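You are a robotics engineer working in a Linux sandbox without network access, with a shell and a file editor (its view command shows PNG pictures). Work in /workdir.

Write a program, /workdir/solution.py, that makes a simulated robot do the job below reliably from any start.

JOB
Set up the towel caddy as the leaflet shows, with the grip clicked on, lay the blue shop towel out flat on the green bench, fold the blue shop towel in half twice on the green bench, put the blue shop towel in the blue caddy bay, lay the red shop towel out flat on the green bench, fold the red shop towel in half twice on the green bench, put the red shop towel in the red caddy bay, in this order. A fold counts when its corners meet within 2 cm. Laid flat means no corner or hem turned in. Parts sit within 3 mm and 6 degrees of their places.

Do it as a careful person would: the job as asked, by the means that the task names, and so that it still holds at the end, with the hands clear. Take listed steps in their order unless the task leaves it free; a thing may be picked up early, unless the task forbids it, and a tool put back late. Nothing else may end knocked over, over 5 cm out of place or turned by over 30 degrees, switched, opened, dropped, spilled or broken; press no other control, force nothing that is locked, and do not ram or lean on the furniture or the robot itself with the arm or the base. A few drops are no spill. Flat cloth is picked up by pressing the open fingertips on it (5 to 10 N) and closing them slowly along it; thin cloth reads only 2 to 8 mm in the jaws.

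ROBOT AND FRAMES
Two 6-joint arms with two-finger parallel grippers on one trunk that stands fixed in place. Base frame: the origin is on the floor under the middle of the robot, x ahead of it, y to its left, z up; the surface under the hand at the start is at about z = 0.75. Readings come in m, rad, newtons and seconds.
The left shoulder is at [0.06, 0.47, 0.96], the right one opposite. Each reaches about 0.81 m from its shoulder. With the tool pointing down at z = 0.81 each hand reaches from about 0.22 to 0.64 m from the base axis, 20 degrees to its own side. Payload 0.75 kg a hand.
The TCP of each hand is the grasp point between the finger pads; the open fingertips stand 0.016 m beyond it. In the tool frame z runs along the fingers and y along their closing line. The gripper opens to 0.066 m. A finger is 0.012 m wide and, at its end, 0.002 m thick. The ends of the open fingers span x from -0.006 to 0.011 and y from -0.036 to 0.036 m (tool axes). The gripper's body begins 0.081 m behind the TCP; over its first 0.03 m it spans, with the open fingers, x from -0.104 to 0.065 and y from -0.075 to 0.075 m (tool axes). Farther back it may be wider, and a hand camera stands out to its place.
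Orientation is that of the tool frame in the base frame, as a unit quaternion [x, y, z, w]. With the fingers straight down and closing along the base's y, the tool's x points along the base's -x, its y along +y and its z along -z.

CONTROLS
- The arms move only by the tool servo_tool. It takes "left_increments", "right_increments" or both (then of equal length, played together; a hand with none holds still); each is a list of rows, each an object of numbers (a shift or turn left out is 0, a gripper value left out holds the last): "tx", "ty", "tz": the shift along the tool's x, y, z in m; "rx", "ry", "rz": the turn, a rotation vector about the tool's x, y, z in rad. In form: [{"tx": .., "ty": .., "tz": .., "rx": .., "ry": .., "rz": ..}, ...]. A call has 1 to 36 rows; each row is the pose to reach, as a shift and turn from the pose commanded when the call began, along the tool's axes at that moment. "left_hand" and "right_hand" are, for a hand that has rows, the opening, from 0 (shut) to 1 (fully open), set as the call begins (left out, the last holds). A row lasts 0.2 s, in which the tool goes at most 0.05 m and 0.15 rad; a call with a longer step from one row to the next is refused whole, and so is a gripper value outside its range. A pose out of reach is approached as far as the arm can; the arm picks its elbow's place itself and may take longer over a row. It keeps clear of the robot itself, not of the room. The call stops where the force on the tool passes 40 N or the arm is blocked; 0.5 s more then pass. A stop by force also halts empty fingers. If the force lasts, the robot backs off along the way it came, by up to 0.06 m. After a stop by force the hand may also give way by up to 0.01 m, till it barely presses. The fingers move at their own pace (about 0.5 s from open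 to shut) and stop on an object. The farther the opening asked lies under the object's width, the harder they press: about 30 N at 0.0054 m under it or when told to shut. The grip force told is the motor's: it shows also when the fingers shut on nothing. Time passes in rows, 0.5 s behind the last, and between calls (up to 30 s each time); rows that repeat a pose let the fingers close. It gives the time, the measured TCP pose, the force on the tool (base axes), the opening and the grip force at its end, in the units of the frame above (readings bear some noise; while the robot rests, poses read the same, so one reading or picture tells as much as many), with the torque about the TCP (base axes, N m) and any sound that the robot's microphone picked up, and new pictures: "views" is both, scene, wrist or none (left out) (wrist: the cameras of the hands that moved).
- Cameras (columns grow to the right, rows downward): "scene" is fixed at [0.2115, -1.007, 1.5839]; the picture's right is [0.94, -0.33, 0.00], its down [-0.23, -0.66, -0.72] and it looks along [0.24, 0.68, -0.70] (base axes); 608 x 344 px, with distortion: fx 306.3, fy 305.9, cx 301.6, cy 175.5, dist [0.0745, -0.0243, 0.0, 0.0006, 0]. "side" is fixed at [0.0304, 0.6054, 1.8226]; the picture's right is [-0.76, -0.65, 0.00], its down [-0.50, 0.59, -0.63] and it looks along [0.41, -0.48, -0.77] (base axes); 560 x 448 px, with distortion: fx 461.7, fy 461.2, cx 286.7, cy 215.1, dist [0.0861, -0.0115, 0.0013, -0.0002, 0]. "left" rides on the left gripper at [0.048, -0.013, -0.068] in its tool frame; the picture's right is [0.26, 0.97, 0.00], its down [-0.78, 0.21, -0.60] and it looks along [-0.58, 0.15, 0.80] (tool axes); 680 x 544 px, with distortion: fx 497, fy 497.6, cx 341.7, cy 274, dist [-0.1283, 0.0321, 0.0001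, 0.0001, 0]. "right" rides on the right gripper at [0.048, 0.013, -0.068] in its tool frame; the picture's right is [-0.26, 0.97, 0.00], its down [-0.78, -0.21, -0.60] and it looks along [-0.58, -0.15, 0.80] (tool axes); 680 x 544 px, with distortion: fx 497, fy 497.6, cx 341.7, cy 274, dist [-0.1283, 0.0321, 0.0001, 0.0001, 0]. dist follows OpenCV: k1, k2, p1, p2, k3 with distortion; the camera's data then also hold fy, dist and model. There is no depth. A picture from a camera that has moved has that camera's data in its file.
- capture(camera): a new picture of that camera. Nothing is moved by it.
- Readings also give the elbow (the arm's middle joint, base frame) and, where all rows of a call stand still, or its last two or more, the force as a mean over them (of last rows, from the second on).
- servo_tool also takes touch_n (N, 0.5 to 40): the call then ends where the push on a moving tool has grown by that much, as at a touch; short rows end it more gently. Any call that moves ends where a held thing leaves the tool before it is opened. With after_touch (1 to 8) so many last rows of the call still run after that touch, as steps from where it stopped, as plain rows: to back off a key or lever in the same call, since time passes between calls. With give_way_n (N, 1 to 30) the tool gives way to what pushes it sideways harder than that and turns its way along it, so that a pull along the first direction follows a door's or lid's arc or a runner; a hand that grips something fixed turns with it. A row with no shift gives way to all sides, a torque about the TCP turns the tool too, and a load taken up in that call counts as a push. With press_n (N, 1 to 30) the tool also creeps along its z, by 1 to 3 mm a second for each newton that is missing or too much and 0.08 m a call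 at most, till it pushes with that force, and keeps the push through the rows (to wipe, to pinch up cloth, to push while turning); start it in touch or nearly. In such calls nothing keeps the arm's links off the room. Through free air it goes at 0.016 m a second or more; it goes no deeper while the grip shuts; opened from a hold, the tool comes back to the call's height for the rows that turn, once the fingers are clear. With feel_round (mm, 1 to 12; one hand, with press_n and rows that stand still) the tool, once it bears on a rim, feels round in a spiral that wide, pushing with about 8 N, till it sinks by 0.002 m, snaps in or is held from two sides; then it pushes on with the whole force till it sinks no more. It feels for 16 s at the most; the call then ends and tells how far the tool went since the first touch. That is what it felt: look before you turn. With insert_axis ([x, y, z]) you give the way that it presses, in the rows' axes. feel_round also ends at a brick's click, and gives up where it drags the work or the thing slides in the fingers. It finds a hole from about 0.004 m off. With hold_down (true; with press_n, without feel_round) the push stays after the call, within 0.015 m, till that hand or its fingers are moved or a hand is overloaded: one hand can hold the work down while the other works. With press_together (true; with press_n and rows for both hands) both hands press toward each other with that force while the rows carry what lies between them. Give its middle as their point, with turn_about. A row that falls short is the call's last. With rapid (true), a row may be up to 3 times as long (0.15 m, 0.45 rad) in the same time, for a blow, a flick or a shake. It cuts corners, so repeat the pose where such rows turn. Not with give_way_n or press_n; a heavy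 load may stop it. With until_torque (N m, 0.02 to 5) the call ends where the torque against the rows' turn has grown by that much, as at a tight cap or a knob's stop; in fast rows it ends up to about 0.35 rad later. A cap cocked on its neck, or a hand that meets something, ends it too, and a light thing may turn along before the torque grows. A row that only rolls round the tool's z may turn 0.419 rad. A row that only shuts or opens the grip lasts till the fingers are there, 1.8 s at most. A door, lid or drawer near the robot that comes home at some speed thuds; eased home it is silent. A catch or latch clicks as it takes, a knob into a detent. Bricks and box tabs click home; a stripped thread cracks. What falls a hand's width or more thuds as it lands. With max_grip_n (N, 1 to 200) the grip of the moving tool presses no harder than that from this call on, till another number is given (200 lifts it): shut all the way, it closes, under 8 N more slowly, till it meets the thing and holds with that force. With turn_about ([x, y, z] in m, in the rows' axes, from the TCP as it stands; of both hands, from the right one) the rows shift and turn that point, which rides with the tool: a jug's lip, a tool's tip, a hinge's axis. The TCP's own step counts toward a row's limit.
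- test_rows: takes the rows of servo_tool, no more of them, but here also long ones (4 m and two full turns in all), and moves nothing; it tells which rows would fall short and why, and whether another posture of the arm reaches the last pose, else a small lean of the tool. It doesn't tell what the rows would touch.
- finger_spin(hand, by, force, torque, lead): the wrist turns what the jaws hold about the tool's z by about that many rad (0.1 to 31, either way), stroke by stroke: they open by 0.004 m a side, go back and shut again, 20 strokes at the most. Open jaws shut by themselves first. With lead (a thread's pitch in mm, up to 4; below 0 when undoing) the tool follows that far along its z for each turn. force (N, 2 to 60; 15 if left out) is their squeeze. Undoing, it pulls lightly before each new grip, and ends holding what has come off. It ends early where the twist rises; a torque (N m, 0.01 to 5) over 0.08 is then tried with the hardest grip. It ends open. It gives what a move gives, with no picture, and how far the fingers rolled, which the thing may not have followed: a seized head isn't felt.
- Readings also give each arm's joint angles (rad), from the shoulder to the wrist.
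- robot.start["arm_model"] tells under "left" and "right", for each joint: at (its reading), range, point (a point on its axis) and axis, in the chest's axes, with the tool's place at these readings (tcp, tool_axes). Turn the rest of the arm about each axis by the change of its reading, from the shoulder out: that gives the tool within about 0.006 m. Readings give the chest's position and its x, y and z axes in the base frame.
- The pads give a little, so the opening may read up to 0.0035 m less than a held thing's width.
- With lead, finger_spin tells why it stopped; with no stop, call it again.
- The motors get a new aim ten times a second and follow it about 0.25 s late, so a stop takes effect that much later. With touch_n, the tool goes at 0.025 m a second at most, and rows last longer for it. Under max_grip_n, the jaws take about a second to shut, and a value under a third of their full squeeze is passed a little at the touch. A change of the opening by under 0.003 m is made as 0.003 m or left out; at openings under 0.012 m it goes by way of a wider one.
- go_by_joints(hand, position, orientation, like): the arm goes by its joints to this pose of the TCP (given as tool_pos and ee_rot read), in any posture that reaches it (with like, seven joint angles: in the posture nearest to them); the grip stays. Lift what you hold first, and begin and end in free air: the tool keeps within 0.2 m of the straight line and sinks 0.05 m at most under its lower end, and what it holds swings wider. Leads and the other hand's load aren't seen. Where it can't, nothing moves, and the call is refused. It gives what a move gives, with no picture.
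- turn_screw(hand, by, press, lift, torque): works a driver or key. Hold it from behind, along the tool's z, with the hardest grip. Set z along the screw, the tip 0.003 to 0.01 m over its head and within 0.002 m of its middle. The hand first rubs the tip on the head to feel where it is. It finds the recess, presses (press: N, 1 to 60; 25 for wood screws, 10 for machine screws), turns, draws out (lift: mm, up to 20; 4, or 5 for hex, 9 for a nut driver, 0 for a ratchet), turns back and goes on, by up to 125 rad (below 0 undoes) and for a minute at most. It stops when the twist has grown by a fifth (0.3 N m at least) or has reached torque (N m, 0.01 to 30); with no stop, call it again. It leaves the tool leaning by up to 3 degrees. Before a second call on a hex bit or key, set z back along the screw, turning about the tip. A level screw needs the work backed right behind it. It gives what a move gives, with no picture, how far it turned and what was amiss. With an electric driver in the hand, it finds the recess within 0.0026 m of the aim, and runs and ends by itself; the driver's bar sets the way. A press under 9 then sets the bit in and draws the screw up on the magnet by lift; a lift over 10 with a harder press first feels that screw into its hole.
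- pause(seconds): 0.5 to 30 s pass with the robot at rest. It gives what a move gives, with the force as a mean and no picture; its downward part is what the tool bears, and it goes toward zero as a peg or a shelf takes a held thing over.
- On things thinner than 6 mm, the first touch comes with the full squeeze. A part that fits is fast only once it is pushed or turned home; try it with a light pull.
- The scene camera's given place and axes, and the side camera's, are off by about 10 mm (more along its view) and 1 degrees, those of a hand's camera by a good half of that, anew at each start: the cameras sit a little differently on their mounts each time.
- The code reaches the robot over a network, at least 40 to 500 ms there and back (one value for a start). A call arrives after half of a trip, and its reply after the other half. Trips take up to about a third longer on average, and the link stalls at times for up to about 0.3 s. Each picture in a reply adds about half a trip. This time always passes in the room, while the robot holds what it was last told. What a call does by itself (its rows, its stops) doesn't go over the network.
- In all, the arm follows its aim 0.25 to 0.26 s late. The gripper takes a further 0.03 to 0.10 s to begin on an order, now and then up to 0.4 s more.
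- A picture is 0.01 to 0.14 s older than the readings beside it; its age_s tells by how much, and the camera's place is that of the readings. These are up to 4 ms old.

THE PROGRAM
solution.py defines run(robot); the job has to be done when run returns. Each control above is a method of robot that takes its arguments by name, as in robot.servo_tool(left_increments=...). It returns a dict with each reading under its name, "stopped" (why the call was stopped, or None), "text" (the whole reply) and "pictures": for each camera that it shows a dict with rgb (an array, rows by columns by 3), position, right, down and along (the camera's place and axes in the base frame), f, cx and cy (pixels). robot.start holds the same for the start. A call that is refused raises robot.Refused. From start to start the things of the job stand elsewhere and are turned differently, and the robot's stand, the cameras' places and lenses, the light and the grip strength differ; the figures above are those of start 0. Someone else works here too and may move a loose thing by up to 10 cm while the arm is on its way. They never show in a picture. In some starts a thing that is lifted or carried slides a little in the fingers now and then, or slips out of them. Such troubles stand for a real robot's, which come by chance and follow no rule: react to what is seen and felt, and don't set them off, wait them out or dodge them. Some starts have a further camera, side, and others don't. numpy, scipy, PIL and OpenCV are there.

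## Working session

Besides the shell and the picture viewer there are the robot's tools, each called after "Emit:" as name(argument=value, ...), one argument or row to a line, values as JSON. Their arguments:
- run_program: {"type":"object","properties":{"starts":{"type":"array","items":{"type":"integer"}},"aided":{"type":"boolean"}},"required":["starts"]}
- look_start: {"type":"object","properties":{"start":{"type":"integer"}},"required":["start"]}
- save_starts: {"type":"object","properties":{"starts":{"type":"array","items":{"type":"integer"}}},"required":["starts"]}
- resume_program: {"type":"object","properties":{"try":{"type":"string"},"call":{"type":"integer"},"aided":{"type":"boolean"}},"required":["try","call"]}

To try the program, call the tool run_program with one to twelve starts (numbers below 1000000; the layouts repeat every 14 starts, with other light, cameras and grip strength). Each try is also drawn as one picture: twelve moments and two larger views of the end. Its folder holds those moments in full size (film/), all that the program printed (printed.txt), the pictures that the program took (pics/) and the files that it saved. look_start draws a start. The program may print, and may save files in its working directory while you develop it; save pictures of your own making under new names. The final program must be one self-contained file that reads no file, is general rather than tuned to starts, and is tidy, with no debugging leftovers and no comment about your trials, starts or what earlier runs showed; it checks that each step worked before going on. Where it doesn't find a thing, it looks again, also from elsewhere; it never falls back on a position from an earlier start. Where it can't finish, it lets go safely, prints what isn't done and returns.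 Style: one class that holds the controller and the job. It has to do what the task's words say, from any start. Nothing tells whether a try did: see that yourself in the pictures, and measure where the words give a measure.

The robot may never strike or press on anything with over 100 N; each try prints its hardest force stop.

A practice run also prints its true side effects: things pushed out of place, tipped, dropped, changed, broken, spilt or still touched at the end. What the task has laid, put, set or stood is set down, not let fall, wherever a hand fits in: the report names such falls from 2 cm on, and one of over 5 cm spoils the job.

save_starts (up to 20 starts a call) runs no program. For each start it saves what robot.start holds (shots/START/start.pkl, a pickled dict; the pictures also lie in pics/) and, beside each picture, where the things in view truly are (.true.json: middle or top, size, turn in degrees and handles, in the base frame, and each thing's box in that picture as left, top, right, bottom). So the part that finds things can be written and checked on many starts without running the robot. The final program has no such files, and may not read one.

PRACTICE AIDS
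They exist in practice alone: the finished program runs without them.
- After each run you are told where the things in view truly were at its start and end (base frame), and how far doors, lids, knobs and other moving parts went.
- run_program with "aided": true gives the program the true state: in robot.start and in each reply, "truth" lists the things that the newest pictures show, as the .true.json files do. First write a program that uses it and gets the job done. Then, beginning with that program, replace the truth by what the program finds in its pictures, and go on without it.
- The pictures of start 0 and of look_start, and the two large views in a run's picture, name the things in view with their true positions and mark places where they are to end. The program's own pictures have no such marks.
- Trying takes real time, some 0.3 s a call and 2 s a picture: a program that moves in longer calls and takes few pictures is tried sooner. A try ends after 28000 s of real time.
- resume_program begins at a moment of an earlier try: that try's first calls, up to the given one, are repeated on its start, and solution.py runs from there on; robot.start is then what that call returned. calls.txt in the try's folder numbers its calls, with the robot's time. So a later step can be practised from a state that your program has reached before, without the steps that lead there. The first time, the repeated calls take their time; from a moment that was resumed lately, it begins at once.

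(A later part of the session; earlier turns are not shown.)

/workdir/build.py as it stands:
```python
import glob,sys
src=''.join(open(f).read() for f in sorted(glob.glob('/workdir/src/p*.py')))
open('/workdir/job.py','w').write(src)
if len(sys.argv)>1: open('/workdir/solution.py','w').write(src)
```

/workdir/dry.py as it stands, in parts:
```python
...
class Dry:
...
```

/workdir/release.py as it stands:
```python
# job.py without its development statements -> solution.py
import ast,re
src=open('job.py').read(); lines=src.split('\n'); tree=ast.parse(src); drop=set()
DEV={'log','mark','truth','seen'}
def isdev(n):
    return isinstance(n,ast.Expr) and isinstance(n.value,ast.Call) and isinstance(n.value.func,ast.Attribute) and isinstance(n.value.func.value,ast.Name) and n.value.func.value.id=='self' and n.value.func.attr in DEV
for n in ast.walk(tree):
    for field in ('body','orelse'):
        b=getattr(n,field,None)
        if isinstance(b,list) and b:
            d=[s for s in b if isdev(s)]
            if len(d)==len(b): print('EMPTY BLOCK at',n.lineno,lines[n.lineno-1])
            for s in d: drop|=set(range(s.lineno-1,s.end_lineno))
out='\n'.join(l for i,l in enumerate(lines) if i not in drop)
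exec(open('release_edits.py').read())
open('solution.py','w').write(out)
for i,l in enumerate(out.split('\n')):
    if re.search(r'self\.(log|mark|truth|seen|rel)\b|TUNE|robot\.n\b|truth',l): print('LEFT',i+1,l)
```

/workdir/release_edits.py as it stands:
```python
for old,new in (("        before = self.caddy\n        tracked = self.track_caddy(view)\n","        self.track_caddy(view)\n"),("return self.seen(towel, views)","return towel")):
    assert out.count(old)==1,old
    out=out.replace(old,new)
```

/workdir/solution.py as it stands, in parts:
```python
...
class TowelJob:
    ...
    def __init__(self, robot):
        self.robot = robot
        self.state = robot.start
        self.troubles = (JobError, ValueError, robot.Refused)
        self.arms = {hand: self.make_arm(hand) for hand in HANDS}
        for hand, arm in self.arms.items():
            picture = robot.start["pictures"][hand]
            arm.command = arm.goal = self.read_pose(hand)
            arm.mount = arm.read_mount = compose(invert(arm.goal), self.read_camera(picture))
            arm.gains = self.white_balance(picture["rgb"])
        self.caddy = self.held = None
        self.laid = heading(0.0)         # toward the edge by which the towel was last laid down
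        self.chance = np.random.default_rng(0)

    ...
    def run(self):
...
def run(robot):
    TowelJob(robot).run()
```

```bash
cd /workdir && sed -n 700,785p solution.py
```

```text
                tilt = turn([own[15], own[16], 0])
                arm.offset, arm.mount, arm.lost = own[:6], nudge(arm.read_mount, own[6:12]), True
                arm.base = (own[12:15] + arm.points[1] - tilt @ arm.points[1], tilt)
            self.caddy = (at(guess[0][:2] + x[34:36], 0), turn([0, 0, bearing(guess[1][:, 0]) + x[36]]))
            rows = []
            for fit, weight in zip(sights + finger_sights, weights):
                arm = self.arms[fit.view.hand]
                camera = arm.mount
                if len(rows) < len(sights):
                    tool = self.forward(fit.view.hand, fit.view.motors + arm.offset)[0]
                    camera = compose(invert(self.caddy), compose(tool, camera))
                rows.append(weight @ gap(fit.camera, camera))
            return np.r_[np.concatenate(rows), x / spread]

        guess = sights[0].pose
        weights = [whitener(fit, (0.0003, 0.001)) for fit in sights]
        weights += [whitener(fit, (0.0002, 0.002)) for fit in finger_sights]
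        spread = np.r_[np.tile(CALIBRATION_SPREAD, 2), 0.05, 0.05, 0.2]
        x = least_squares(misfits, np.zeros(37), x_scale=spread, max_nfev=6).x
        x = least_squares(misfits, x, x_scale=spread, loss="soft_l1", f_scale=3, max_nfev=8).x
        return np.sqrt((misfits(x)[:6 * len(sights)].reshape(-1, 6) ** 2).mean(1))

    def find_caddy(self):
        """Looks over the bench from high up till the caddy shows."""
        for x, y, yaw in ((0.30, -0.38, 0), (0.32, -0.25, -30), (0.36, -0.42, 40), (0.30, -0.15, 30)):
            self.jump("right", (np.array([x, y, 1.08]), hand_down(np.radians(yaw), np.radians(-25))))
            view = self.look("right")
            sight = self.sight_caddy(view, self.search_caddy(view))
            if sight and sight.support > 180:
                return sight
        raise JobError("the caddy is not to be seen")

    def update(self, view):
        """The view with its poses brought up to the present calibration."""
        arm = self.arms[view.hand]
        view.tool = self.forward(view.hand, view.motors + arm.offset)[0]
        view.camera = compose(view.tool, arm.mount)
        return view

    def tour_caddy(self, varied):
        """Takes each hand through its views of the caddy, calibrating as it goes.

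        Returns the views and the sights of the fingers. A varied tour has twice as many views, all a little different.
        """
        sights, fingers = [self.find_caddy()], []
        views, self.caddy = [sights[0].view], sights[0].pose
        for hand, rows in CADDY_VIEWS.items():
            for row in rows * (1 + varied):
                row = row + varied * self.chance.normal(size=6) * np.repeat([0.012, 5], 3)
                if self.try_jump(hand, (at(self.caddy[0], 0) + row[:3], hand_down(*np.radians(row[3:])))):
                    views.append(self.look(hand))
                    sights += filter(None, [self.sight_caddy(views[-1], self.caddy)])
                    fingers += filter(None, [self.sight_fingers(views[-1])])
                    misfit = self.solve_calibration(sights, fingers)
                    if misfit.max() > 5:
                        sights.pop(int(np.argmax(misfit)))
                        self.solve_calibration(sights, fingers)
            self.park(hand)
        return views, fingers

    def calibrate(self):
        """Learns where hands and cameras truly are, from many views of the caddy."""
        self.park("left")
        for attempt in range(4):
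            views, fingers = self.tour_caddy(attempt > 0)
            sights = list(filter(None, [self.sight_caddy(self.update(view), self.caddy, 0) for view in views]))
            misfit = self.solve_calibration(sights, fingers) if sights else []
            sights = [fit for fit, miss in zip(sights, misfit) if miss < 3.5]
            if len(sights) > 0.65 * len(views) and all(
                    sum(fit.view.hand == hand for fit in sights) > 3 and any(fit.view.hand == hand for fit in fingers)
                    for hand in HANDS):
                self.solve_calibration(sights, fingers)
                return
        raise JobError("the hands could not be calibrated")
    # ----------------------------------------------------------------------- caddy

    def view_caddy(self, u, v, distance, yaw, pitch):
        """The right hand's view of a place in the caddy's frame, or None where it has no way there."""
        mount = self.arms["right"].mount
        rotation = hand_down(np.radians(yaw), np.radians(pitch)) @ mount[1]
        pose = compose(self.caddy, compose(((u, v, 0.03) - distance * rotation[:, 2], rotation), invert(mount)))
        return self.look("right") if self.clear_of_room(pose) and self.try_jump("right", pose) else None

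    def place_caddy(self, pose):
        self.caddy = (at(pose[0], 0), turn([0, 0, bearing(pose[1][:, 0])]))
```

```bash
cd /workdir && cat > e82.py <<'E'
import glob
def suball(old,new):
    fs=[f for f in glob.glob('src/p*.py') if old in open(f).read()]; assert len(fs)==1,(old,fs)
    s=open(fs[0]).read(); open(fs[0],'w').write(s.replace(old,new))
suball("if misfit.max() > 5:","if misfit.max() > 5 and len(sights) > 1:")
suball("(JobError, ValueError, robot.Refused)","(JobError, ValueError, IndexError, robot.Refused)")
E
python3 e82.py; cat >> release_edits.py <<'E'
out=re.sub(r'([^\n])\n(    # -----)',r'\1\n\n\2',out)
out=re.sub(r'\n{3,}(    (?:def|@|# ---))',r'\n\n\1',out)
E
python3 build.py && python3 release.py && python3 unused.py && python3 - <<'E'
import sys,os,shutil; sys.path.insert(0,'/workdir')
src=open('/workdir/dry.py').read().split("shutil.rmtree")[0]; exec(src)
import solution
os.makedirs('/tmp/dry3',exist_ok=True); os.chdir('/tmp/dry3')
solution.run(Dry()); print('returned')
E
cd /workdir; rm -rf src_080; cp -r src src_080; cp solution.py solution_080.py; grep -n -B1 "# -----" solution.py | head -40
```

```text
uncalled __init__
unused top set()
undefined set()
self undefined set() self unused {'__init__', 'run'}
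classes ['JobError', 'TowelJob'] longest line 130
Stopped: the hands could not be calibrated. Not done: find the caddy, set up the caddy, put away the blue towel, put away the red towel.
returned
266-
267:    # ------------------------------------------------------------------ kinematics
--
334-
335:    # ---------------------------------------------------------------------- motion
--
450-
451:    # ---------------------------------------------------------------------- vision
--
649-
650:    # ----------------------------------------------------------------- calibration
--
774-
775:    # ----------------------------------------------------------------------- caddy
--
1093-
1094:    # ---------------------------------------------------------------- seeing a towel
--
1243-
1244:    # -------------------------------------------------------------- handling a towel
--
1802-
1803:    # ------------------------------------------------------------------------- job
```

Emit:
run_program(
  starts=[245,246,247,248,249,250,251,252,253,254],
  aided=false,
)

```text
start 245: the program ran to its end; ended at 1170 s after 722 calls; force stops 0; side effects: none; picture: runs/080_start245/film.png
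truly, at the start (base frame, m): towel caddy middle [0.422, -0.408, 0.772], turned -100.0 degrees; caddy divider middle [0.61, -0.44, 0.792], turned -100.0 degrees; blue name clip middle [0.286, -0.384, 0.776], turned -100.0 degrees; red name clip middle [0.381, -0.4, 0.776], turned -100.0 degrees; divider grip middle [0.472, -0.416, 0.769], turned -100.0 degrees; blue shop towel middle [0.297, 0.231, 0.768], its own corners [[0.32, 0.31, 0.751], [0.263, 0.245, 0.751], [0.245, 0.111, 0.751], [0.38, 0.222, 0.751]], 24% lying open; green bench top [0.52, -0.05, 0.75], turned -90.0 degrees; blue caddy bay top [0.324, -0.391, 0.756], turned -100.0 degrees; red shop towel middle [0.499, 0.257, 0.767], its own corners [[0.396, 0.22, 0.752], [0.456, 0.223, 0.751], [0.594, 0.3, 0.751], [0.478, 0.359, 0.751]], 28% lying open; red caddy bay top [0.515, -0.424, 0.756], turned -100.0 degrees; towel caddy leaflet middle [0.759, -0.38, 0.883], turned -90.0 degrees
truly, at the end (base frame, m): towel caddy middle [0.42, -0.407, 0.772], turned -100.0 degrees; caddy divider middle [0.42, -0.407, 0.792], turned -100.0 degrees; blue name clip middle [0.22, -0.372, 0.785], turned -100.0 degrees; red name clip middle [0.62, -0.442, 0.785], turned -100.0 degrees; divider grip middle [0.42, -0.407, 0.829], turned -100.0 degrees; blue shop towel middle [0.325, -0.388, 0.76], its own corners [[0.267, -0.315, 0.758], [0.272, -0.315, 0.76], [0.254, -0.329, 0.763], [0.269, -0.316, 0.757]], 27% lying open; green bench top [0.52, -0.05, 0.75], turned -90.0 degrees; blue caddy bay top [0.321, -0.39, 0.756], turned -100.0 degrees; red shop towel middle [0.52, -0.402, 0.761], its own corners [[0.466, -0.323, 0.758], [0.456, -0.34, 0.758], [0.459, -0.34, 0.772], [0.465, -0.327, 0.757]], 27% lying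 open; red caddy bay top [0.513, -0.423, 0.756], turned -100.0 degrees; mug middle [0.39, -0.77, 0.972], turned -120.0 degrees; mug middle [0.57, -0.75, 0.972], turned -160.0 degrees
Not done: the corners of the blue towel lie about 3.4 cm apart.
Not done: the corners of the red towel lie about 2.2 cm apart.

start 246: the program ran to its end; ended at 1116 s after 701 calls; force stops 0; side effects: none; picture: runs/080_start246/film.png
truly, at the start (base frame, m): towel caddy middle [0.422, -0.39, 0.772], turned -95.0 degrees; caddy divider middle [0.611, -0.407, 0.792], turned -95.0 degrees; blue name clip middle [0.285, -0.377, 0.776], turned -95.0 degrees; red name clip middle [0.38, -0.386, 0.776], turned -95.0 degrees; divider grip middle [0.472, -0.394, 0.769], turned -95.0 degrees; blue shop towel middle [0.297, 0.231, 0.768], its own corners [[0.32, 0.31, 0.751], [0.263, 0.245, 0.751], [0.245, 0.111, 0.751], [0.38, 0.222, 0.751]], 24% lying open; green bench top [0.52, -0.05, 0.75], turned -90.0 degrees; blue caddy bay top [0.322, -0.381, 0.756], turned -95.0 degrees; red shop towel middle [0.499, 0.257, 0.767], its own corners [[0.396, 0.22, 0.752], [0.456, 0.223, 0.751], [0.594, 0.3, 0.751], [0.478, 0.359, 0.751]], 28% lying open; red caddy bay top [0.516, -0.398, 0.756], turned -95.0 degrees
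truly, at the end (base frame, m): towel caddy middle [0.419, -0.391, 0.772], turned -95.0 degrees; caddy divider middle [0.419, -0.391, 0.792], turned -95.0 degrees; blue name clip middle [0.216, -0.374, 0.785], turned -94.0 degrees; red name clip middle [0.621, -0.409, 0.785], turned -95.0 degrees; divider grip middle [0.419, -0.391, 0.829], turned -95.0 degrees; blue shop towel middle [0.325, -0.354, 0.761], its own corners [[0.26, -0.288, 0.76], [0.264, -0.286, 0.76], [0.265, -0.284, 0.767], [0.26, -0.29, 0.758]], 26% lying open; green bench top [0.52, -0.05, 0.75], turned -90.0 degrees; blue caddy bay top [0.319, -0.382, 0.756], turned -95.0 degrees; red shop towel middle [0.409, 0.001, 0.754], its own corners [[0.265, 0.119, 0.755], [0.316, -0.128, 0.759], [0.542, -0.061, 0.751], [0.466, 0.076, 0.762]], 80% lying open; red caddy bay top [0.512, -0.399, 0.756], turned -95.0 degrees; mug middle [0.39, -0.77, 0.972], turned -120.0 degrees; mug middle [0.57, -0.75, 0.972], turned -160.0 degrees
Stopped: the red towel is not folded and stowed. Not done: put away the red towel.

start 247: the program ran to its end; ended at 284 s after 171 calls; force stops 0; side effects: none; picture: runs/080_start247/film.png
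truly, at the start (base frame, m): towel caddy middle [0.417, -0.402, 0.772], turned -100.0 degrees; caddy divider middle [0.604, -0.435, 0.792], turned -100.0 degrees; blue name clip middle [0.281, -0.378, 0.776], turned -100.0 degrees; red name clip middle [0.375, -0.395, 0.776], turned -100.0 degrees; divider grip middle [0.466, -0.411, 0.769], turned -100.0 degrees; blue shop towel middle [0.297, 0.231, 0.768], its own corners [[0.32, 0.31, 0.751], [0.263, 0.245, 0.751], [0.245, 0.111, 0.751], [0.38, 0.222, 0.751]], 24% lying open; green bench top [0.52, -0.05, 0.75], turned -90.0 degrees; blue caddy bay top [0.318, -0.385, 0.756], turned -100.0 degrees; red shop towel middle [0.499, 0.257, 0.767], its own corners [[0.396, 0.22, 0.752], [0.456, 0.223, 0.751], [0.594, 0.3, 0.751], [0.478, 0.359, 0.751]], 28% lying open; red caddy bay top [0.509, -0.418, 0.756], turned -100.0 degrees
truly, at the end (base frame, m): towel caddy middle [0.418, -0.401, 0.772], turned -100.0 degrees; caddy divider middle [0.422, -0.38, 0.813], turned -100.0 degrees; blue name clip middle [0.283, -0.377, 0.776], turned -100.0 degrees; red name clip middle [0.377, -0.394, 0.776], turned -100.0 degrees; divider grip middle [0.468, -0.409, 0.769], turned -100.0 degrees; blue shop towel middle [0.297, 0.231, 0.768], its own corners [[0.32, 0.31, 0.751], [0.263, 0.245, 0.751], [0.245, 0.111, 0.751], [0.38, 0.222, 0.751]], 24% lying open; green bench top [0.52, -0.05, 0.75], turned -90.0 degrees; blue caddy bay top [0.32, -0.383, 0.756], turned -100.0 degrees; red shop towel middle [0.499, 0.257, 0.767], its own corners [[0.396, 0.22, 0.752], [0.456, 0.223, 0.751], [0.594, 0.3, 0.751], [0.478, 0.359, 0.751]], 28% lying open; red caddy bay top [0.511, -0.417, 0.756], turned -100.0 degrees; mug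 middle [0.39, -0.77, 0.972], turned -120.0 degrees; mug middle [0.57, -0.75, 0.972], turned -160.0 degrees
Stopped: the divider is not in its place. Not done: set up the caddy, put away the blue towel, put away the red towel.

start 248: the program ran to its end; ended at 1335 s after 820 calls; force stops 1, the hardest at 40 N; side effects: none; picture: runs/080_start248/film.png
truly, at the start (base frame, m): towel caddy middle [0.414, -0.405, 0.772], turned -104.0 degrees; caddy divider middle [0.599, -0.45, 0.792], turned -104.0 degrees; blue name clip middle [0.28, -0.373, 0.776], turned -104.0 degrees; red name clip middle [0.374, -0.396, 0.776], turned -104.0 degrees; divider grip middle [0.463, -0.417, 0.769], turned -104.0 degrees; blue shop towel middle [0.297, 0.231, 0.768], its own corners [[0.32, 0.31, 0.751], [0.263, 0.245, 0.751], [0.245, 0.111, 0.751], [0.38, 0.222, 0.751]], 24% lying open; green bench top [0.52, -0.05, 0.75], turned -90.0 degrees; blue caddy bay top [0.317, -0.382, 0.756], turned -104.0 degrees; red shop towel middle [0.499, 0.257, 0.767], its own corners [[0.396, 0.22, 0.752], [0.456, 0.223, 0.751], [0.594, 0.3, 0.751], [0.478, 0.359, 0.751]], 28% lying open; red caddy bay top [0.506, -0.427, 0.756], turned -104.0 degrees
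truly, at the end (base frame, m): towel caddy middle [0.412, -0.405, 0.772], turned -103.0 degrees; caddy divider middle [0.413, -0.405, 0.792], turned -103.0 degrees; blue name clip middle [0.215, -0.358, 0.785], turned -103.0 degrees; red name clip middle [0.61, -0.452, 0.785], turned -103.0 degrees; divider grip middle [0.413, -0.405, 0.829], turned -104.0 degrees; blue shop towel middle [0.333, -0.356, 0.762], its own corners [[0.297, -0.281, 0.757], [0.285, -0.278, 0.772], [0.28, -0.284, 0.772], [0.293, -0.281, 0.764]], 26% lying open; green bench top [0.52, -0.05, 0.75], turned -90.0 degrees; blue caddy bay top [0.315, -0.382, 0.756], turned -103.0 degrees; red shop towel middle [0.512, -0.398, 0.761], its own corners [[0.454, -0.322, 0.758], [0.46, -0.322, 0.76], [0.458, -0.328, 0.773], [0.456, -0.325, 0.757]], 25% lying open; red caddy bay top [0.503, -0.427, 0.756], turned -103.0 degrees; mug middle [0.39, -0.77, 0.972], turned -120.0 degrees; mug middle [0.57, -0.75, 0.972], turned -160.0 degrees
Not done: the corners of the blue towel lie about 2.0 cm apart.

start 249: the program ran to its end; ended at 1288 s after 767 calls; force stops 1, the hardest at 40 N; side effects: none; picture: runs/080_start249/film.png
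truly, at the start (base frame, m): towel caddy middle [0.396, -0.402, 0.772], turned -87.0 degrees; caddy divider middle [0.586, -0.393, 0.792], turned -87.0 degrees; blue name clip middle [0.258, -0.408, 0.776], turned -87.0 degrees; red name clip middle [0.354, -0.404, 0.776], turned -87.0 degrees; divider grip middle [0.446, -0.399, 0.769], turned -87.0 degrees; blue shop towel middle [0.296, 0.231, 0.768], its own corners [[0.32, 0.31, 0.751], [0.263, 0.245, 0.751], [0.245, 0.111, 0.751], [0.38, 0.222, 0.751]], 24% lying open; green bench top [0.52, -0.05, 0.75], turned -90.0 degrees; blue caddy bay top [0.296, -0.406, 0.756], turned -87.0 degrees; red shop towel middle [0.499, 0.257, 0.767], its own corners [[0.396, 0.221, 0.752], [0.456, 0.223, 0.751], [0.594, 0.3, 0.751], [0.478, 0.359, 0.751]], 28% lying open; red caddy bay top [0.49, -0.398, 0.756], turned -87.0 degrees
truly, at the end (base frame, m): towel caddy middle [0.395, -0.4, 0.772], turned -88.0 degrees; caddy divider middle [0.396, -0.401, 0.792], turned -88.0 degrees; blue name clip middle [0.192, -0.408, 0.785], turned -88.0 degrees; red name clip middle [0.599, -0.391, 0.785], turned -88.0 degrees; divider grip middle [0.396, -0.401, 0.829], turned -88.0 degrees; blue shop towel middle [0.302, -0.373, 0.762], its own corners [[0.233, -0.313, 0.758], [0.235, -0.314, 0.76], [0.238, -0.313, 0.762], [0.233, -0.315, 0.757]], 24% lying open; green bench top [0.52, -0.05, 0.75], turned -90.0 degrees; blue caddy bay top [0.295, -0.405, 0.756], turned -88.0 degrees; red shop towel middle [0.488, -0.369, 0.761], its own corners [[0.415, -0.315, 0.758], [0.418, -0.313, 0.76], [0.415, -0.326, 0.774], [0.418, -0.305, 0.758]], 25% lying open; red caddy bay top [0.489, -0.396, 0.756], turned -88.0 degrees; mug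 middle [0.39, -0.77, 0.972], turned -120.0 degrees; mug middle [0.57, -0.75, 0.972], turned -160.0 degrees

start 250: the program ran to its end; ended at 1332 s after 745 calls; force stops 1, the hardest at 40 N; side effects: none; picture: runs/080_start250/film.png
truly, at the start (base frame, m): towel caddy middle [0.406, -0.404, 0.772], turned -95.0 degrees; caddy divider middle [0.595, -0.419, 0.792], turned -95.0 degrees; blue name clip middle [0.268, -0.393, 0.776], turned -95.0 degrees; red name clip middle [0.364, -0.401, 0.776], turned -95.0 degrees; divider grip middle [0.456, -0.408, 0.769], turned -95.0 degrees; blue shop towel middle [0.297, 0.231, 0.768], its own corners [[0.32, 0.31, 0.751], [0.263, 0.245, 0.751], [0.245, 0.111, 0.751], [0.38, 0.222, 0.751]], 24% lying open; green bench top [0.52, -0.05, 0.75], turned -90.0 degrees; blue caddy bay top [0.306, -0.396, 0.756], turned -95.0 degrees; red shop towel middle [0.499, 0.257, 0.767], its own corners [[0.396, 0.22, 0.752], [0.456, 0.223, 0.751], [0.594, 0.3, 0.751], [0.478, 0.359, 0.751]], 28% lying open; red caddy bay top [0.499, -0.412, 0.756], turned -95.0 degrees; towel caddy leaflet middle [0.754, -0.357, 0.883], turned -91.0 degrees
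truly, at the end (base frame, m): towel caddy middle [0.406, -0.403, 0.772], turned -95.0 degrees; caddy divider middle [0.406, -0.404, 0.792], turned -95.0 degrees; blue name clip middle [0.203, -0.386, 0.785], turned -95.0 degrees; red name clip middle [0.609, -0.42, 0.785], turned -95.0 degrees; divider grip middle [0.406, -0.404, 0.829], turned -95.0 degrees; blue shop towel middle [0.304, -0.367, 0.761], its own corners [[0.245, -0.296, 0.757], [0.241, -0.297, 0.758], [0.237, -0.302, 0.766], [0.245, -0.301, 0.757]], 26% lying open; green bench top [0.52, -0.05, 0.75], turned -90.0 degrees; blue caddy bay top [0.306, -0.395, 0.756], turned -95.0 degrees; red shop towel middle [0.504, -0.382, 0.761], its own corners [[0.446, -0.312, 0.757], [0.442, -0.314, 0.772], [0.432, -0.33, 0.77], [0.442, -0.316, 0.757]], 27% lying open; red caddy bay top [0.5, -0.411, 0.756], turned -95.0 degrees; mug middle [0.39, -0.77, 0.972], turned -120.0 degrees; mug middle [0.57, -0.75, 0.972], turned -160.0 degrees

start 251: the program ran to its end; ended at 1382 s after 908 calls; force stops 1, the hardest at 40 N; side effects: none; picture: runs/080_start251/film.png
truly, at the start (base frame, m): towel caddy middle [0.405, -0.38, 0.772], turned -97.0 degrees; caddy divider middle [0.594, -0.403, 0.792], turned -97.0 degrees; blue name clip middle [0.268, -0.363, 0.776], turned -97.0 degrees; red name clip middle [0.363, -0.374, 0.776], turned -97.0 degrees; divider grip middle [0.455, -0.386, 0.769], turned -97.0 degrees; blue shop towel middle [0.297, 0.231, 0.768], its own corners [[0.32, 0.31, 0.751], [0.263, 0.245, 0.751], [0.245, 0.111, 0.751], [0.38, 0.222, 0.751]], 24% lying open; green bench top [0.52, -0.05, 0.75], turned -90.0 degrees; blue caddy bay top [0.306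, -0.367, 0.756], turned -97.0 degrees; red shop towel middle [0.499, 0.257, 0.767], its own corners [[0.396, 0.22, 0.752], [0.456, 0.223, 0.751], [0.594, 0.3, 0.751], [0.478, 0.359, 0.751]], 28% lying open; red caddy bay top [0.498, -0.391, 0.756], turned -97.0 degrees
truly, at the end (base frame, m): towel caddy middle [0.401, -0.378, 0.772], turned -98.0 degrees; caddy divider middle [0.401, -0.378, 0.792], turned -97.0 degrees; blue name clip middle [0.2, -0.352, 0.785], turned -98.0 degrees; red name clip middle [0.602, -0.404, 0.785], turned -98.0 degrees; divider grip middle [0.401, -0.378, 0.829], turned -97.0 degrees; blue shop towel middle [0.308, -0.338, 0.762], its own corners [[0.233, -0.282, 0.758], [0.237, -0.277, 0.759], [0.238, -0.274, 0.764], [0.244, -0.281, 0.757]], 24% lying open; green bench top [0.52, -0.05, 0.75], turned -90.0 degrees; blue caddy bay top [0.302, -0.365, 0.756], turned -98.0 degrees; red shop towel middle [0.497, -0.363, 0.761], its own corners [[0.441, -0.288, 0.758], [0.434, -0.298, 0.759], [0.43, -0.305, 0.771], [0.442, -0.288, 0.757]], 26% lying open; red caddy bay top [0.494, -0.39, 0.756], turned -98.0 degrees; mug middle [0.39, -0.77, 0.972], turned -120.0 degrees; mug middle [0.57, -0.75, 0.972], turned -160.0 degrees

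start 252: the program ran to its end; ended at 1170 s after 806 calls; force stops 1, the hardest at 40 N; side effects: none; picture: runs/080_start252/film.png
truly, at the start (base frame, m): towel caddy middle [0.417, -0.388, 0.772], turned -86.0 degrees; caddy divider middle [0.607, -0.374, 0.792], turned -86.0 degrees; blue name clip middle [0.28, -0.398, 0.776], turned -86.0 degrees; red name clip middle [0.375, -0.391, 0.776], turned -86.0 degrees; divider grip middle [0.467, -0.384, 0.769], turned -86.0 degrees; blue shop towel middle [0.297, 0.231, 0.768], its own corners [[0.32, 0.31, 0.751], [0.263, 0.245, 0.751], [0.245, 0.111, 0.751], [0.38, 0.222, 0.751]], 24% lying open; green bench top [0.52, -0.05, 0.75], turned -90.0 degrees; blue caddy bay top [0.318, -0.395, 0.756], turned -86.0 degrees; red shop towel middle [0.499, 0.257, 0.767], its own corners [[0.396, 0.22, 0.752], [0.456, 0.223, 0.751], [0.594, 0.3, 0.751], [0.478, 0.359, 0.751]], 28% lying open; red caddy bay top [0.511, -0.381, 0.756], turned -86.0 degrees; towel caddy leaflet middle [0.759, -0.38, 0.883], turned -90.0 degrees
truly, at the end (base frame, m): towel caddy middle [0.42, -0.387, 0.772], turned -86.0 degrees; caddy divider middle [0.42, -0.388, 0.792], turned -86.0 degrees; blue name clip middle [0.217, -0.401, 0.785], turned -86.0 degrees; red name clip middle [0.622, -0.373, 0.785], turned -86.0 degrees; divider grip middle [0.42, -0.388, 0.829], turned -86.0 degrees; blue shop towel middle [0.317, -0.367, 0.761], its own corners [[0.242, -0.316, 0.759], [0.244, -0.314, 0.76], [0.246, -0.308, 0.766], [0.244, -0.306, 0.759]], 26% lying open; green bench top [0.52, -0.05, 0.75], turned -90.0 degrees; blue caddy bay top [0.32, -0.395, 0.756], turned -86.0 degrees; red shop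 towel middle [0.515, -0.352, 0.761], its own corners [[0.445, -0.292, 0.758], [0.449, -0.291, 0.759], [0.439, -0.304, 0.768], [0.447, -0.291, 0.757]], 26% lying open; red caddy bay top [0.513, -0.38, 0.756], turned -86.0 degrees; mug middle [0.39, -0.77, 0.972], turned -120.0 degrees; mug middle [0.57, -0.75, 0.972], turned -160.0 degrees

start 253: the program ran to its end; ended at 388 s after 239 calls; force stops 0; side effects: none; picture: runs/080_start253/film.png
truly, at the start (base frame, m): towel caddy middle [0.417, -0.382, 0.772], turned -82.0 degrees; caddy divider middle [0.605, -0.355, 0.792], turned -82.0 degrees; blue name clip middle [0.28, -0.401, 0.776], turned -82.0 degrees; red name clip middle [0.375, -0.388, 0.776], turned -82.0 degrees; divider grip middle [0.466, -0.375, 0.769], turned -82.0 degrees; blue shop towel middle [0.296, 0.231, 0.768], its own corners [[0.32, 0.31, 0.751], [0.263, 0.245, 0.751], [0.245, 0.111, 0.751], [0.38, 0.222, 0.751]], 24% lying open; green bench top [0.52, -0.05, 0.75], turned -90.0 degrees; blue caddy bay top [0.318, -0.396, 0.756], turned -82.0 degrees; red shop towel middle [0.499, 0.257, 0.767], its own corners [[0.396, 0.221, 0.752], [0.456, 0.223, 0.751], [0.594, 0.3, 0.751], [0.478, 0.359, 0.751]], 28% lying open; red caddy bay top [0.51, -0.369, 0.756], turned -82.0 degrees; towel caddy leaflet middle [0.759, -0.38, 0.883], turned -90.0 degrees; mug middle [0.39, -0.77, 0.972], turned -120.0 degrees; mug middle [0.57, -0.75, 0.972], turned -160.0 degrees
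truly, at the end (base frame, m): towel caddy middle [0.414, -0.384, 0.772], turned -81.0 degrees; caddy divider middle [0.415, -0.385, 0.792], turned -81.0 degrees; blue name clip middle [0.214, -0.415, 0.785], turned -81.0 degrees; red name clip middle [0.616, -0.353, 0.785], turned -81.0 degrees; divider grip middle [0.415, -0.385, 0.829], turned -81.0 degrees; blue shop towel middle [0.296, 0.231, 0.768], its own corners [[0.32, 0.31, 0.751], [0.263, 0.245, 0.751], [0.245, 0.111, 0.751], [0.38, 0.222, 0.751]], 24% lying open; green bench top [0.52, -0.05, 0.75], turned -90.0 degrees; blue caddy bay top [0.316, -0.399, 0.756], turned -81.0 degrees; red shop towel middle [0.499, 0.257, 0.767], its own corners [[0.396, 0.221, 0.752], [0.456, 0.223, 0.751], [0.594, 0.3, 0.751], [0.478, 0.359, 0.751]], 28% lying open; red caddy bay top [0.507, -0.37, 0.756], turned -81.0 degrees; mug middle [0.39, -0.77, 0.972], turned -120.0 degrees; mug middle [0.57, -0.75, 0.972], turned -160.0 degrees
Stopped: the blue clip is not in its place. Not done: set up the caddy, put away the blue towel, put away the red towel.

start 254: the program ran to its end; ended at 1383 s after 831 calls; force stops 1, the hardest at 40 N; side effects: none; picture: runs/080_start254/film.png
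truly, at the start (base frame, m): towel caddy middle [0.427, -0.388, 0.772], turned -96.0 degrees; caddy divider middle [0.616, -0.408, 0.792], turned -96.0 degrees; blue name clip middle [0.29, -0.374, 0.776], turned -96.0 degrees; red name clip middle [0.385, -0.384, 0.776], turned -96.0 degrees; divider grip middle [0.477, -0.393, 0.769], turned -96.0 degrees; blue shop towel middle [0.297, 0.231, 0.768], its own corners [[0.32, 0.31, 0.751], [0.263, 0.245, 0.751], [0.245, 0.111, 0.751], [0.38, 0.222, 0.751]], 24% lying open; green bench top [0.52, -0.05, 0.75], turned -90.0 degrees; blue caddy bay top [0.328, -0.378, 0.756], turned -96.0 degrees; red shop towel middle [0.499, 0.257, 0.767], its own corners [[0.396, 0.22, 0.752], [0.456, 0.223, 0.751], [0.594, 0.3, 0.751], [0.478, 0.359, 0.751]], 28% lying open; red caddy bay top [0.52, -0.398, 0.756], turned -96.0 degrees
truly, at the end (base frame, m): towel caddy middle [0.426, -0.387, 0.772], turned -96.0 degrees; caddy divider middle [0.426, -0.388, 0.792], turned -96.0 degrees; blue name clip middle [0.224, -0.366, 0.785], turned -96.0 degrees; red name clip middle [0.627, -0.409, 0.785], turned -96.0 degrees; divider grip middle [0.426, -0.388, 0.829], turned -96.0 degrees; blue shop towel middle [0.334, -0.347, 0.761], its own corners [[0.274, -0.277, 0.758], [0.278, -0.277, 0.76], [0.274, -0.281, 0.767], [0.278, -0.277, 0.757]], 25% lying open; green bench top [0.52, -0.05, 0.75], turned -90.0 degrees; blue caddy bay top [0.327, -0.377, 0.756], turned -96.0 degrees; red shop towel middle [0.525, -0.395, 0.761], its own corners [[0.461, -0.323, 0.758], [0.469, -0.324, 0.76], [0.464, -0.329, 0.77], [0.461, -0.326, 0.757]], 26% lying open; red caddy bay top [0.519, -0.397, 0.756], turned -96.0 degrees; mug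 middle [0.39, -0.77, 0.972], turned -120.0 degrees; mug middle [0.57, -0.75, 0.972], turned -160.0 degrees
```

```bash
cd /workdir && sed -n 786,954p solution.py
```

```text
    def track_caddy(self, view, reaches=(16, 8, 4, 3)):
        """Brings the caddy's place up to date from a view. Tells whether enough of it showed."""
        fit = self.fit_model(view, self.caddy, self.caddy_edges, reaches, [0.003, 0.003, 1e-5, 1e-4, 1e-4, 0.01])
        if not fit or fit.support < max(40, 0.6 * fit.traced):
            return False
        self.place_caddy(fit.pose)
        return True

    def survey(self, places):
        """Views of places in and round the caddy, with the caddy's own place checked first."""
        for _ in range(3):
            views = list(filter(None, (self.view_caddy(*place) for place in places)))
            sights = [sight for view in views for sight in [self.sight_caddy(view, self.caddy, 0)] if sight]
            sight = max(sights, key=lambda sight: sight.support, default=None)
            if sight and sight.support > 90 and self.track_caddy(sight.view):
                return views
            self.place_caddy(self.find_caddy().pose)
        raise JobError("the caddy is not to be seen")

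    def sight_part(self, part, view, guess, spread, reaches=(24, 12, 6, 4, 3), any_colour=False):
        """The fit of a part near a guessed pose, with the share of its silhouette that was found."""
        fit = self.fit_model(view, guess, lambda eye: self.part_edges(part, eye, any_colour), reaches, spread)
        if fit:
            points = np.concatenate([line.points for line in self.part_edges(part, fit.camera[0])])
            in_sight = sample(view.masks["seen"], project(view, fit.camera, points)[None]).sum()
            fit.share = fit.support / max(in_sight, 0.5 * len(points))
        return fit

    def resight_part(self, part, view, guess, spread, wide):
        """The fit of a part that is most likely still at the guess; it is sought widely only if that fits better."""
        near = self.sight_part(part, view, guess, np.divide(spread, 5), (7, 4, 3))
        far = self.sight_part(part, view, guess, spread, (wide, wide // 2, 8, 4, 3))
        return far if far and far.share > max(0.55, near.share + 0.25 if near else 0) else near

    @staticmethod
    def colour_on(part, view, pose):
        """How much of the part's top has the part's colour, if it is at this pose; None if that is out of sight."""
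        (half, _), (_, height) = part.outline[-2:]
        top = [(u * part.thick, v * half, height - 0.005) for u in (-0.25, 0, 0.25) for v in np.linspace(-0.75, 0.75, 9)]
        pixels = project(view, compose(invert(pose), view.camera), top)[None]
        seen = sample(view.masks["seen"], pixels)
        return (seen * sample(view.masks[part.colour], pixels)).sum() / seen.sum() if seen.mean() > 0.4 else None

    def search_part(self, part, views):
        """Rough poses at which the views show the part standing."""
        step, height, length = 0.002, part.outline[1][1], 2 * part.outline[0][0]
        points = grid((0.16, -0.66), (0.72, 0.1), step, FLOOR + height)
        votes = []
        for view in views:
            pixels = pixels_of(view, points)
            vote = sample(view.masks["seen"], pixels) * (2 * sample(view.masks[part.colour], pixels) - 1)
            if part.colour in LABELS:
                drop = (view.camera[0][2] - BENCH_Z - FLOOR) / (view.camera[0][2] - points[0, 0, 2])
                behind = (view.camera[0] + drop * (points - view.camera[0]) - self.caddy[0]) @ self.caddy[1]
                vote[(np.abs(behind[..., 0] - LABELS[part.colour]) < 0.028) & (np.abs(behind[..., 1]) < 0.058)
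                     & (vote > 0)] = 0.3
            votes.append(vote)
        least = np.min(votes, 0)
        shape = np.where(least < -0.5, -1, np.max(votes, 0)).astype(np.float32)
        x, y = np.mgrid[-55:56, -55:56] * step
        yaws, scores = bearing(self.caddy[1][:, 0]) + np.arange(-15, 15) * np.pi / 30, []
        for yaw in yaws:
            beyond = np.maximum(np.abs(x * np.cos(yaw) + y * np.sin(yaw)) - part.thick / 2,
                                np.abs(y * np.cos(yaw) - x * np.sin(yaw)) - length / 2)
            core, ring = beyond < 0, (beyond > 0.002) & (beyond < 0.01)
            scores.append(cv2.filter2D(shape, -1, core / core.sum() - 0.7 * ring / ring.sum()))
        score, best, poses = np.max(scores, 0), np.argmax(scores, 0), []
        for _ in range(3):
            k = np.unravel_index(score.argmax(), score.shape)
            inside = (np.abs((points[k] - self.caddy[0]) @ self.caddy[1])[:2] < [CADDY_U, CADDY_V]).all()
            poses.append((at(points[k], FLOOR * inside), turn([0, 0, yaws[best[k]]])))
            score[np.linalg.norm(points - points[k], axis=2) < 0.02] = -1
        return poses

    def find_part(self, part):
        """The pose at which the part stands."""
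        for places in SURVEYS:
            views = self.survey(places)
            guesses = self.search_part(part, views)
            if part is DIVIDER:
                guesses.append(compose(self.caddy, placed(*SPARE_SLOT)))
            fits = [self.sight_part(part, view, guess, STANDING) for guess in guesses for view in views]
            fits = [fit for fit in fits if fit and all(
                colour is None or colour > 0.6 for colour in (self.colour_on(part, view, fit.pose) for view in views))]
            best = max(fits, key=lambda fit: fit.share, default=None)
            if best and best.share > 0.4:
                return best.pose
        raise JobError(f"the {part.name} is not to be seen")

    @staticmethod
    def grasp_of(part):
        """The tool's pose on the part, in the part's frame."""
        return fingertips_at((0, 0, part.hold), hand_down(0.0 if part.by_ends else np.pi / 2, part.pitch))

    @staticmethod
    def play_of(part):
        """The freedoms in which a held part may lie off its place between the fingers."""
        return np.array([1, 0, 1, 0, 1, 0] if part.by_ends else [0, 1, 1, 1, 0, 0])

    def holds(self, part):
        size = 2 * part.outline[0][0] if part.by_ends else part.thick
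        return abs(self.width("right") - size + 0.001) < 0.003

    def pick_part(self, part, pose, fixed):
        """Takes the part and lifts it clear of the caddy's rim. Tells whether it is held.

        fixed says that the part sits in the caddy's slots or on its wall, and so goes with the caddy.
        """
        grasp, inside = self.grasp_of(part), compose(invert(self.caddy), pose)
        self.jump("right", raised(compose(pose, grasp), 0.12))
        self.move({"right": raised(compose(pose, grasp), 0.06)}, grip={"right": 1.0})
        view = self.look("right")
        if fixed:
            if not self.track_caddy(view) and part is DIVIDER:
                return False
            pose = compose(self.caddy, inside)
        else:
            fit = self.resight_part(part, view, pose, STANDING, 24)
            if fit and fit.share > 0.6:
                pose = fit.pose
            elif not fit or fit.share < 0.2 or (self.colour_on(part, view, pose) or 0) < 0.8:
                return False
        goal = compose(pose, grasp)
        self.move({"right": raised(goal, 0.035)}, grip={"right": 1.0 if part.by_ends else (part.thick + 0.016) / JAW})
        self.move({"right": goal}, speed=0.08, rest=1)
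        self.hold(["right"], grip={"right": 0.0}, max_grip_n=200)
        shift = gap(placed(), compose(grasp, compose(invert(self.pose("right")), pose)))
        self.held = compose(invert(grasp), nudge(placed(), shift * self.play_of(part)))
        if self.holds(part):
            self.move({"right": raised(goal, RIM + 0.005)}, speed=0.08)
        return self.holds(part)

    def part_at(self, part, u=0.0, v=0.0, z=0.0, lean=0.0):
        """The tool's pose that has the held part this far off its seat."""
        offset = (np.add(part.seat, (u, v, z)), turn([0, lean, 0]))
        return compose(compose(self.caddy, offset), invert(self.held))

    @staticmethod
    def silhouette(part, view, pose, margin):
        """The pixels that the part covers at this pose."""
        body = [(u * (part.thick / 2 + margin), side * (v + margin), z + margin * np.sign(z - 0.001))
                for v, z in part.outline for u in (-1, 1) for side in (-1, 1)]
        pixels = np.clip(project(view, compose(invert(pose), view.camera), body), -3000, 3000)
        return cv2.fillConvexPoly(np.zeros(view.rgb.shape[:2], np.uint8), cv2.convexHull(pixels.astype(np.int32)), 1) > 0

    def sight_held(self, part, view, bumped):
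        """Brings the held part's pose in the tool frame up to date; a bumped clip may have swung between the pads."""
        def match(pose):
            inside = self.silhouette(part, view, pose, 0.0) & (view.masks["seen"] > 0)
            return 2 * (inside & coloured).sum() - inside.sum()

        guess = compose(view.tool, self.held)
        coloured = cv2.morphologyEx(view.masks[part.colour], cv2.MORPH_CLOSE, np.ones((15, 15))) > 0
        if bumped and part.by_ends:
            best = max((compose(compose(view.tool, (PAD, turn([0, angle, 0]))), compose((-PAD, np.eye(3)), self.held))
                        for angle in np.linspace(0, 2.3 * part.lean, 21)), key=match)
            guess = best if match(best) > 1.15 * match(guess) else guess
        spread = np.where(self.play_of(part), [0.003] * 3 + [0.08] * 3, [0.0001] * 3 + [0.001] * 3)
        fit = self.resight_part(part, view, guess, spread, 48)
        self.held = compose(invert(view.tool), fit.pose if fit and fit.share > 0.55 else guess)

    def carry_part(self, part, bumped):
        """Brings the held part over its seat, by way of a look at the caddy and at the part in the fingers."""
        u, v, z = compose(invert(self.caddy), compose(self.pose("right"), self.held))[0] - part.seat
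        crossing = part.by_ends and (part.pause != 0 or u * part.seat[0] < -0.8 * part.seat[0] ** 2)
        over = max(z, (0.105 if crossing else RIM + 0.012) - part.seat[2], part.entry + 0.02)
        self.move({"right": [self.part_at(part, u, v, over), self.part_at(part, part.pause, 0, over)]}, speed=0.15)
        view = self.look("right")
```

```bash
cd /workdir && sed -n 995,1093p solution.py; ls runs/080_start253 runs/080_start253/pics | tr '\n' ' '; head -c 600 runs/080_start253/calls.txt
```

```text
        self.follow({"right": [self.pose("right")]})
        return clicked

    def push_home(self, part):
        """Pushes on the part's top with the shut fingers. Tells whether it clicked."""
        top = np.add(part.seat, (0, 0, part.outline[-1][1] + 0.004))
        pose = compose(self.caddy, fingertips_at(top, hand_down(0.0, part.pitch)))
        self.move({"right": at(self.pose("right")[0], top[2] + 0.04)})
        self.move({"right": raised(pose, 0.02)}, grip={"right": 0.0})
        self.move({"right": pose}, speed=0.06)
        return self.press(part.push)

    def settle_clip(self, part):
        """Rocks the clip between the loose fingers till it sinks into its notch, and pushes it home."""
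        self.hold(["right"], grip={"right": (2 * part.outline[0][0] + 0.003) / JAW})
        pose, across = self.pose("right"), self.caddy[1][:, 1]
        self.follow({"right": [(pose[0] + 0.001 * sway * across, pose[1])
                               for sway in (2, 4, 4, 1, -2, -4, -4, -1, 2, 2.5, 0, -1, 0)]})
        self.hold(["right"], grip={"right": 1.0})
        return self.push_home(part)

    def fit_part(self, part, bias):
        """Puts the held part in its place, trying from so far to the left of it on, and lets go of it.

        Tells whether it clicked.
        """
        for attempt, aside in enumerate(bias + 0.0015 * np.array([0, 0, -1, 1, -2, 2, -3, 3, -4, 4, -0.5, 0.5])):
            self.carry_part(part, attempt > 0)
            if not self.holds(part):
                return False
            if self.insert_part(part, aside):
                break
            self.move({"right": self.pose("right")[0] + 0.025 * UP}, speed=0.08)
        else:
            raise JobError(f"the {part.name} does not go into its place")
        self.move({"right": self.part_at(part, 0, aside, 0.005 if part.by_ends else 0.002)}, speed=0.05)
        if part.by_ends:
            return self.settle_clip(part)
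        clicked = self.press(part.push)
        self.hold(["right"], grip={"right": (part.thick + 0.02) / JAW})
        return clicked

    def check_seat(self, part):
        """Looks at the part's place. Tells whether the part is there, and how far it is off its seat (a six-vector).

        The divider may stand askew, with one end up on a wall.
        """
        self.move({"right": at(self.pose("right")[0], 0.15)}, grip={"right": max(self.arms["right"].opening, 0.1)})
        self.hold(["right"], grip={"right": 1.0})
        view = self.survey([part.view])[0]
        seat, spread = compose(self.caddy, placed(*part.seat)), [0.0003, 0.002, 0.002, 0.05, 0.005, 0.005]
        off, best = np.array([0, 0, 0.005, 0, 0, 0]), 0.55
        there = (self.colour_on(part, view, seat) or 0) > 0.55
        for roll in (0.0, -0.22, 0.22) if part is DIVIDER else (0.0,):
            guess = compose(seat, (abs(roll) * part.outline[0][0] * UP, turn([roll, 0, 0])))
            fit = self.sight_part(part, view, guess, spread, (16, 8, 5, 4)[roll == 0:], True)
            if fit and fit.share + abs(roll) * 0.7 > best and (self.colour_on(part, view, fit.pose) or 0) > 0.55:
                there, off, best = True, gap(placed(), compose(invert(seat), fit.pose)), fit.share + abs(roll) * 0.7
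        return there, off

    def install(self, part):
        there, off = False, np.zeros(6)
        for attempt in range(6):
            askew = abs(off[3]) > 0.1
            pose = compose(self.caddy, nudge(placed(*part.seat), off if askew else np.r_[0.005 * UP, 0, 0, 0]))
            if there and part is GRIP:
                clicked = self.push_home(part)
            elif there and part.by_ends and attempt % 3:
                grasp = compose(pose, self.grasp_of(part))
                self.jump("right", raised(grasp, 0.08))
                self.move({"right": [raised(grasp, 0.03), grasp]}, speed=0.08)
                clicked = self.settle_clip(part)
            else:
                pose = pose if there else self.find_part(part)
                parked = np.abs(compose(invert(self.caddy), pose)[0] - SPARE_SLOT).max() < 0.006 and part is DIVIDER
                pose = compose(self.caddy, placed(*SPARE_SLOT)) if parked else pose
                clicked = self.pick_part(part, pose, there or parked) and self.fit_part(part, -0.005 * off[3] * askew)
                self.hold(["right"], grip={"right": min(1.0, (self.width("right") + 0.012) / JAW)})
            there, off = self.check_seat(part)
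            if there and (clicked if part is GRIP else abs(off[2]) < 0.0025 and abs(off[3]) < 0.05):
                return
        raise JobError(f"the {part.name} is not in its place")

    def put_aside(self):
        """Stands the held part on the bench beside the caddy."""
        spot = compose(compose(self.caddy, placed(0.0, STAGE, 0.001)), invert(self.held))
        self.move({"right": [at(self.pose("right")[0], 0.17), raised(spot, 0.1), raised(spot, 0.02)]}, speed=0.12)
        self.move({"right": spot}, speed=0.04, rest=1)
        self.hold(["right"], 3, grip={"right": 1.0})

    def set_up_caddy(self):
        for part in PARTS:
            try:
                self.install(part)
            except self.troubles:
                if self.held and self.holds(part):
                    self.put_aside()
                raise

runs/080_start253: calls.txt film film.png pics printed.txt solution.py  runs/080_start253/pics: 000_left.json 000_left.png 000_right.json 000_right.png 000_scene.json 000_scene.png 000_side.json 000_side.png 003_right.json 003_right.png 006_right.json 006_right.png 008_right.json 008_right.png 011_right.json 011_right.png 013_right.json 013_right.png 016_right.json 016_right.png 018_right.json 018_right.png 021_right.json 021_right.png 023_right.json 023_right.png 027_left.json 027_left.png 030_left.json 030_left.png 032_left.json 032_left.png 035_left.json 035_left.png 037_left.json 037_left.png 040_left.json 040_left.png 044_right.json 044_right.png 046_right.json 046_right.png 050_right.json 050_right.png 058_right.json 058_right.png 074_right.json 074_right.png 077_right.json 077_right.png 079_right.json 079_right.png 083_right.json 083_right.png 090_right.json 090_right.png 109_right.json 109_right.png 111_right.json 111_right.png 113_right.json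 113_right.png 117_right.json 117_right.png 124_right.json 124_right.png 146_right.json 146_right.png 148_right.json 148_right.png 150_right.json 150_right.png 154_right.json 154_right.png 160_right.json 160_right.png 182_right.json 182_right.png 199_right.json 199_right.png 215_right.json 215_right.png 219_right.json 219_right.png 225_right.json 225_right.png 246_right.json 246_right.png 262_right.json 262_right.png 264_right.json 264_right.png 266_right.json 266_right.png 270_right.json 270_right.png 275_right.json 275_right.png 1 2.0 s go_by_joints
2 3.6 s go_by_joints
3 3.9 s capture
4 7.2 s go_by_joints
5 7.4 s capture
6 9.4 s go_by_joints
7 9.6 s capture
8 12.4 s go_by_joints
9 12.6 s capture
10 15.4 s go_by_joints
11 15.6 s capture
12 19.2 s go_by_joints
13 19.4 s capture
14 21.8 s go_by_joints
15 22.0 s capture
16 24.6 s go_by_joints
17 24.9 s capture
18 28.6 s go_by_joints
19 28.8 s capture
20 32.5 s go_by_joints
21 35.1 s go_by_joints
22 35.4 s capture
23 39.2 s go_by_joints
24 39.5 s capture
25 42.5 s go_by_joints
26 42.8 s capture
27 47.2 s go_by_joints
28 47.4 s capture
29 51.1 s go_by_joints
30 51.3 s capt
```

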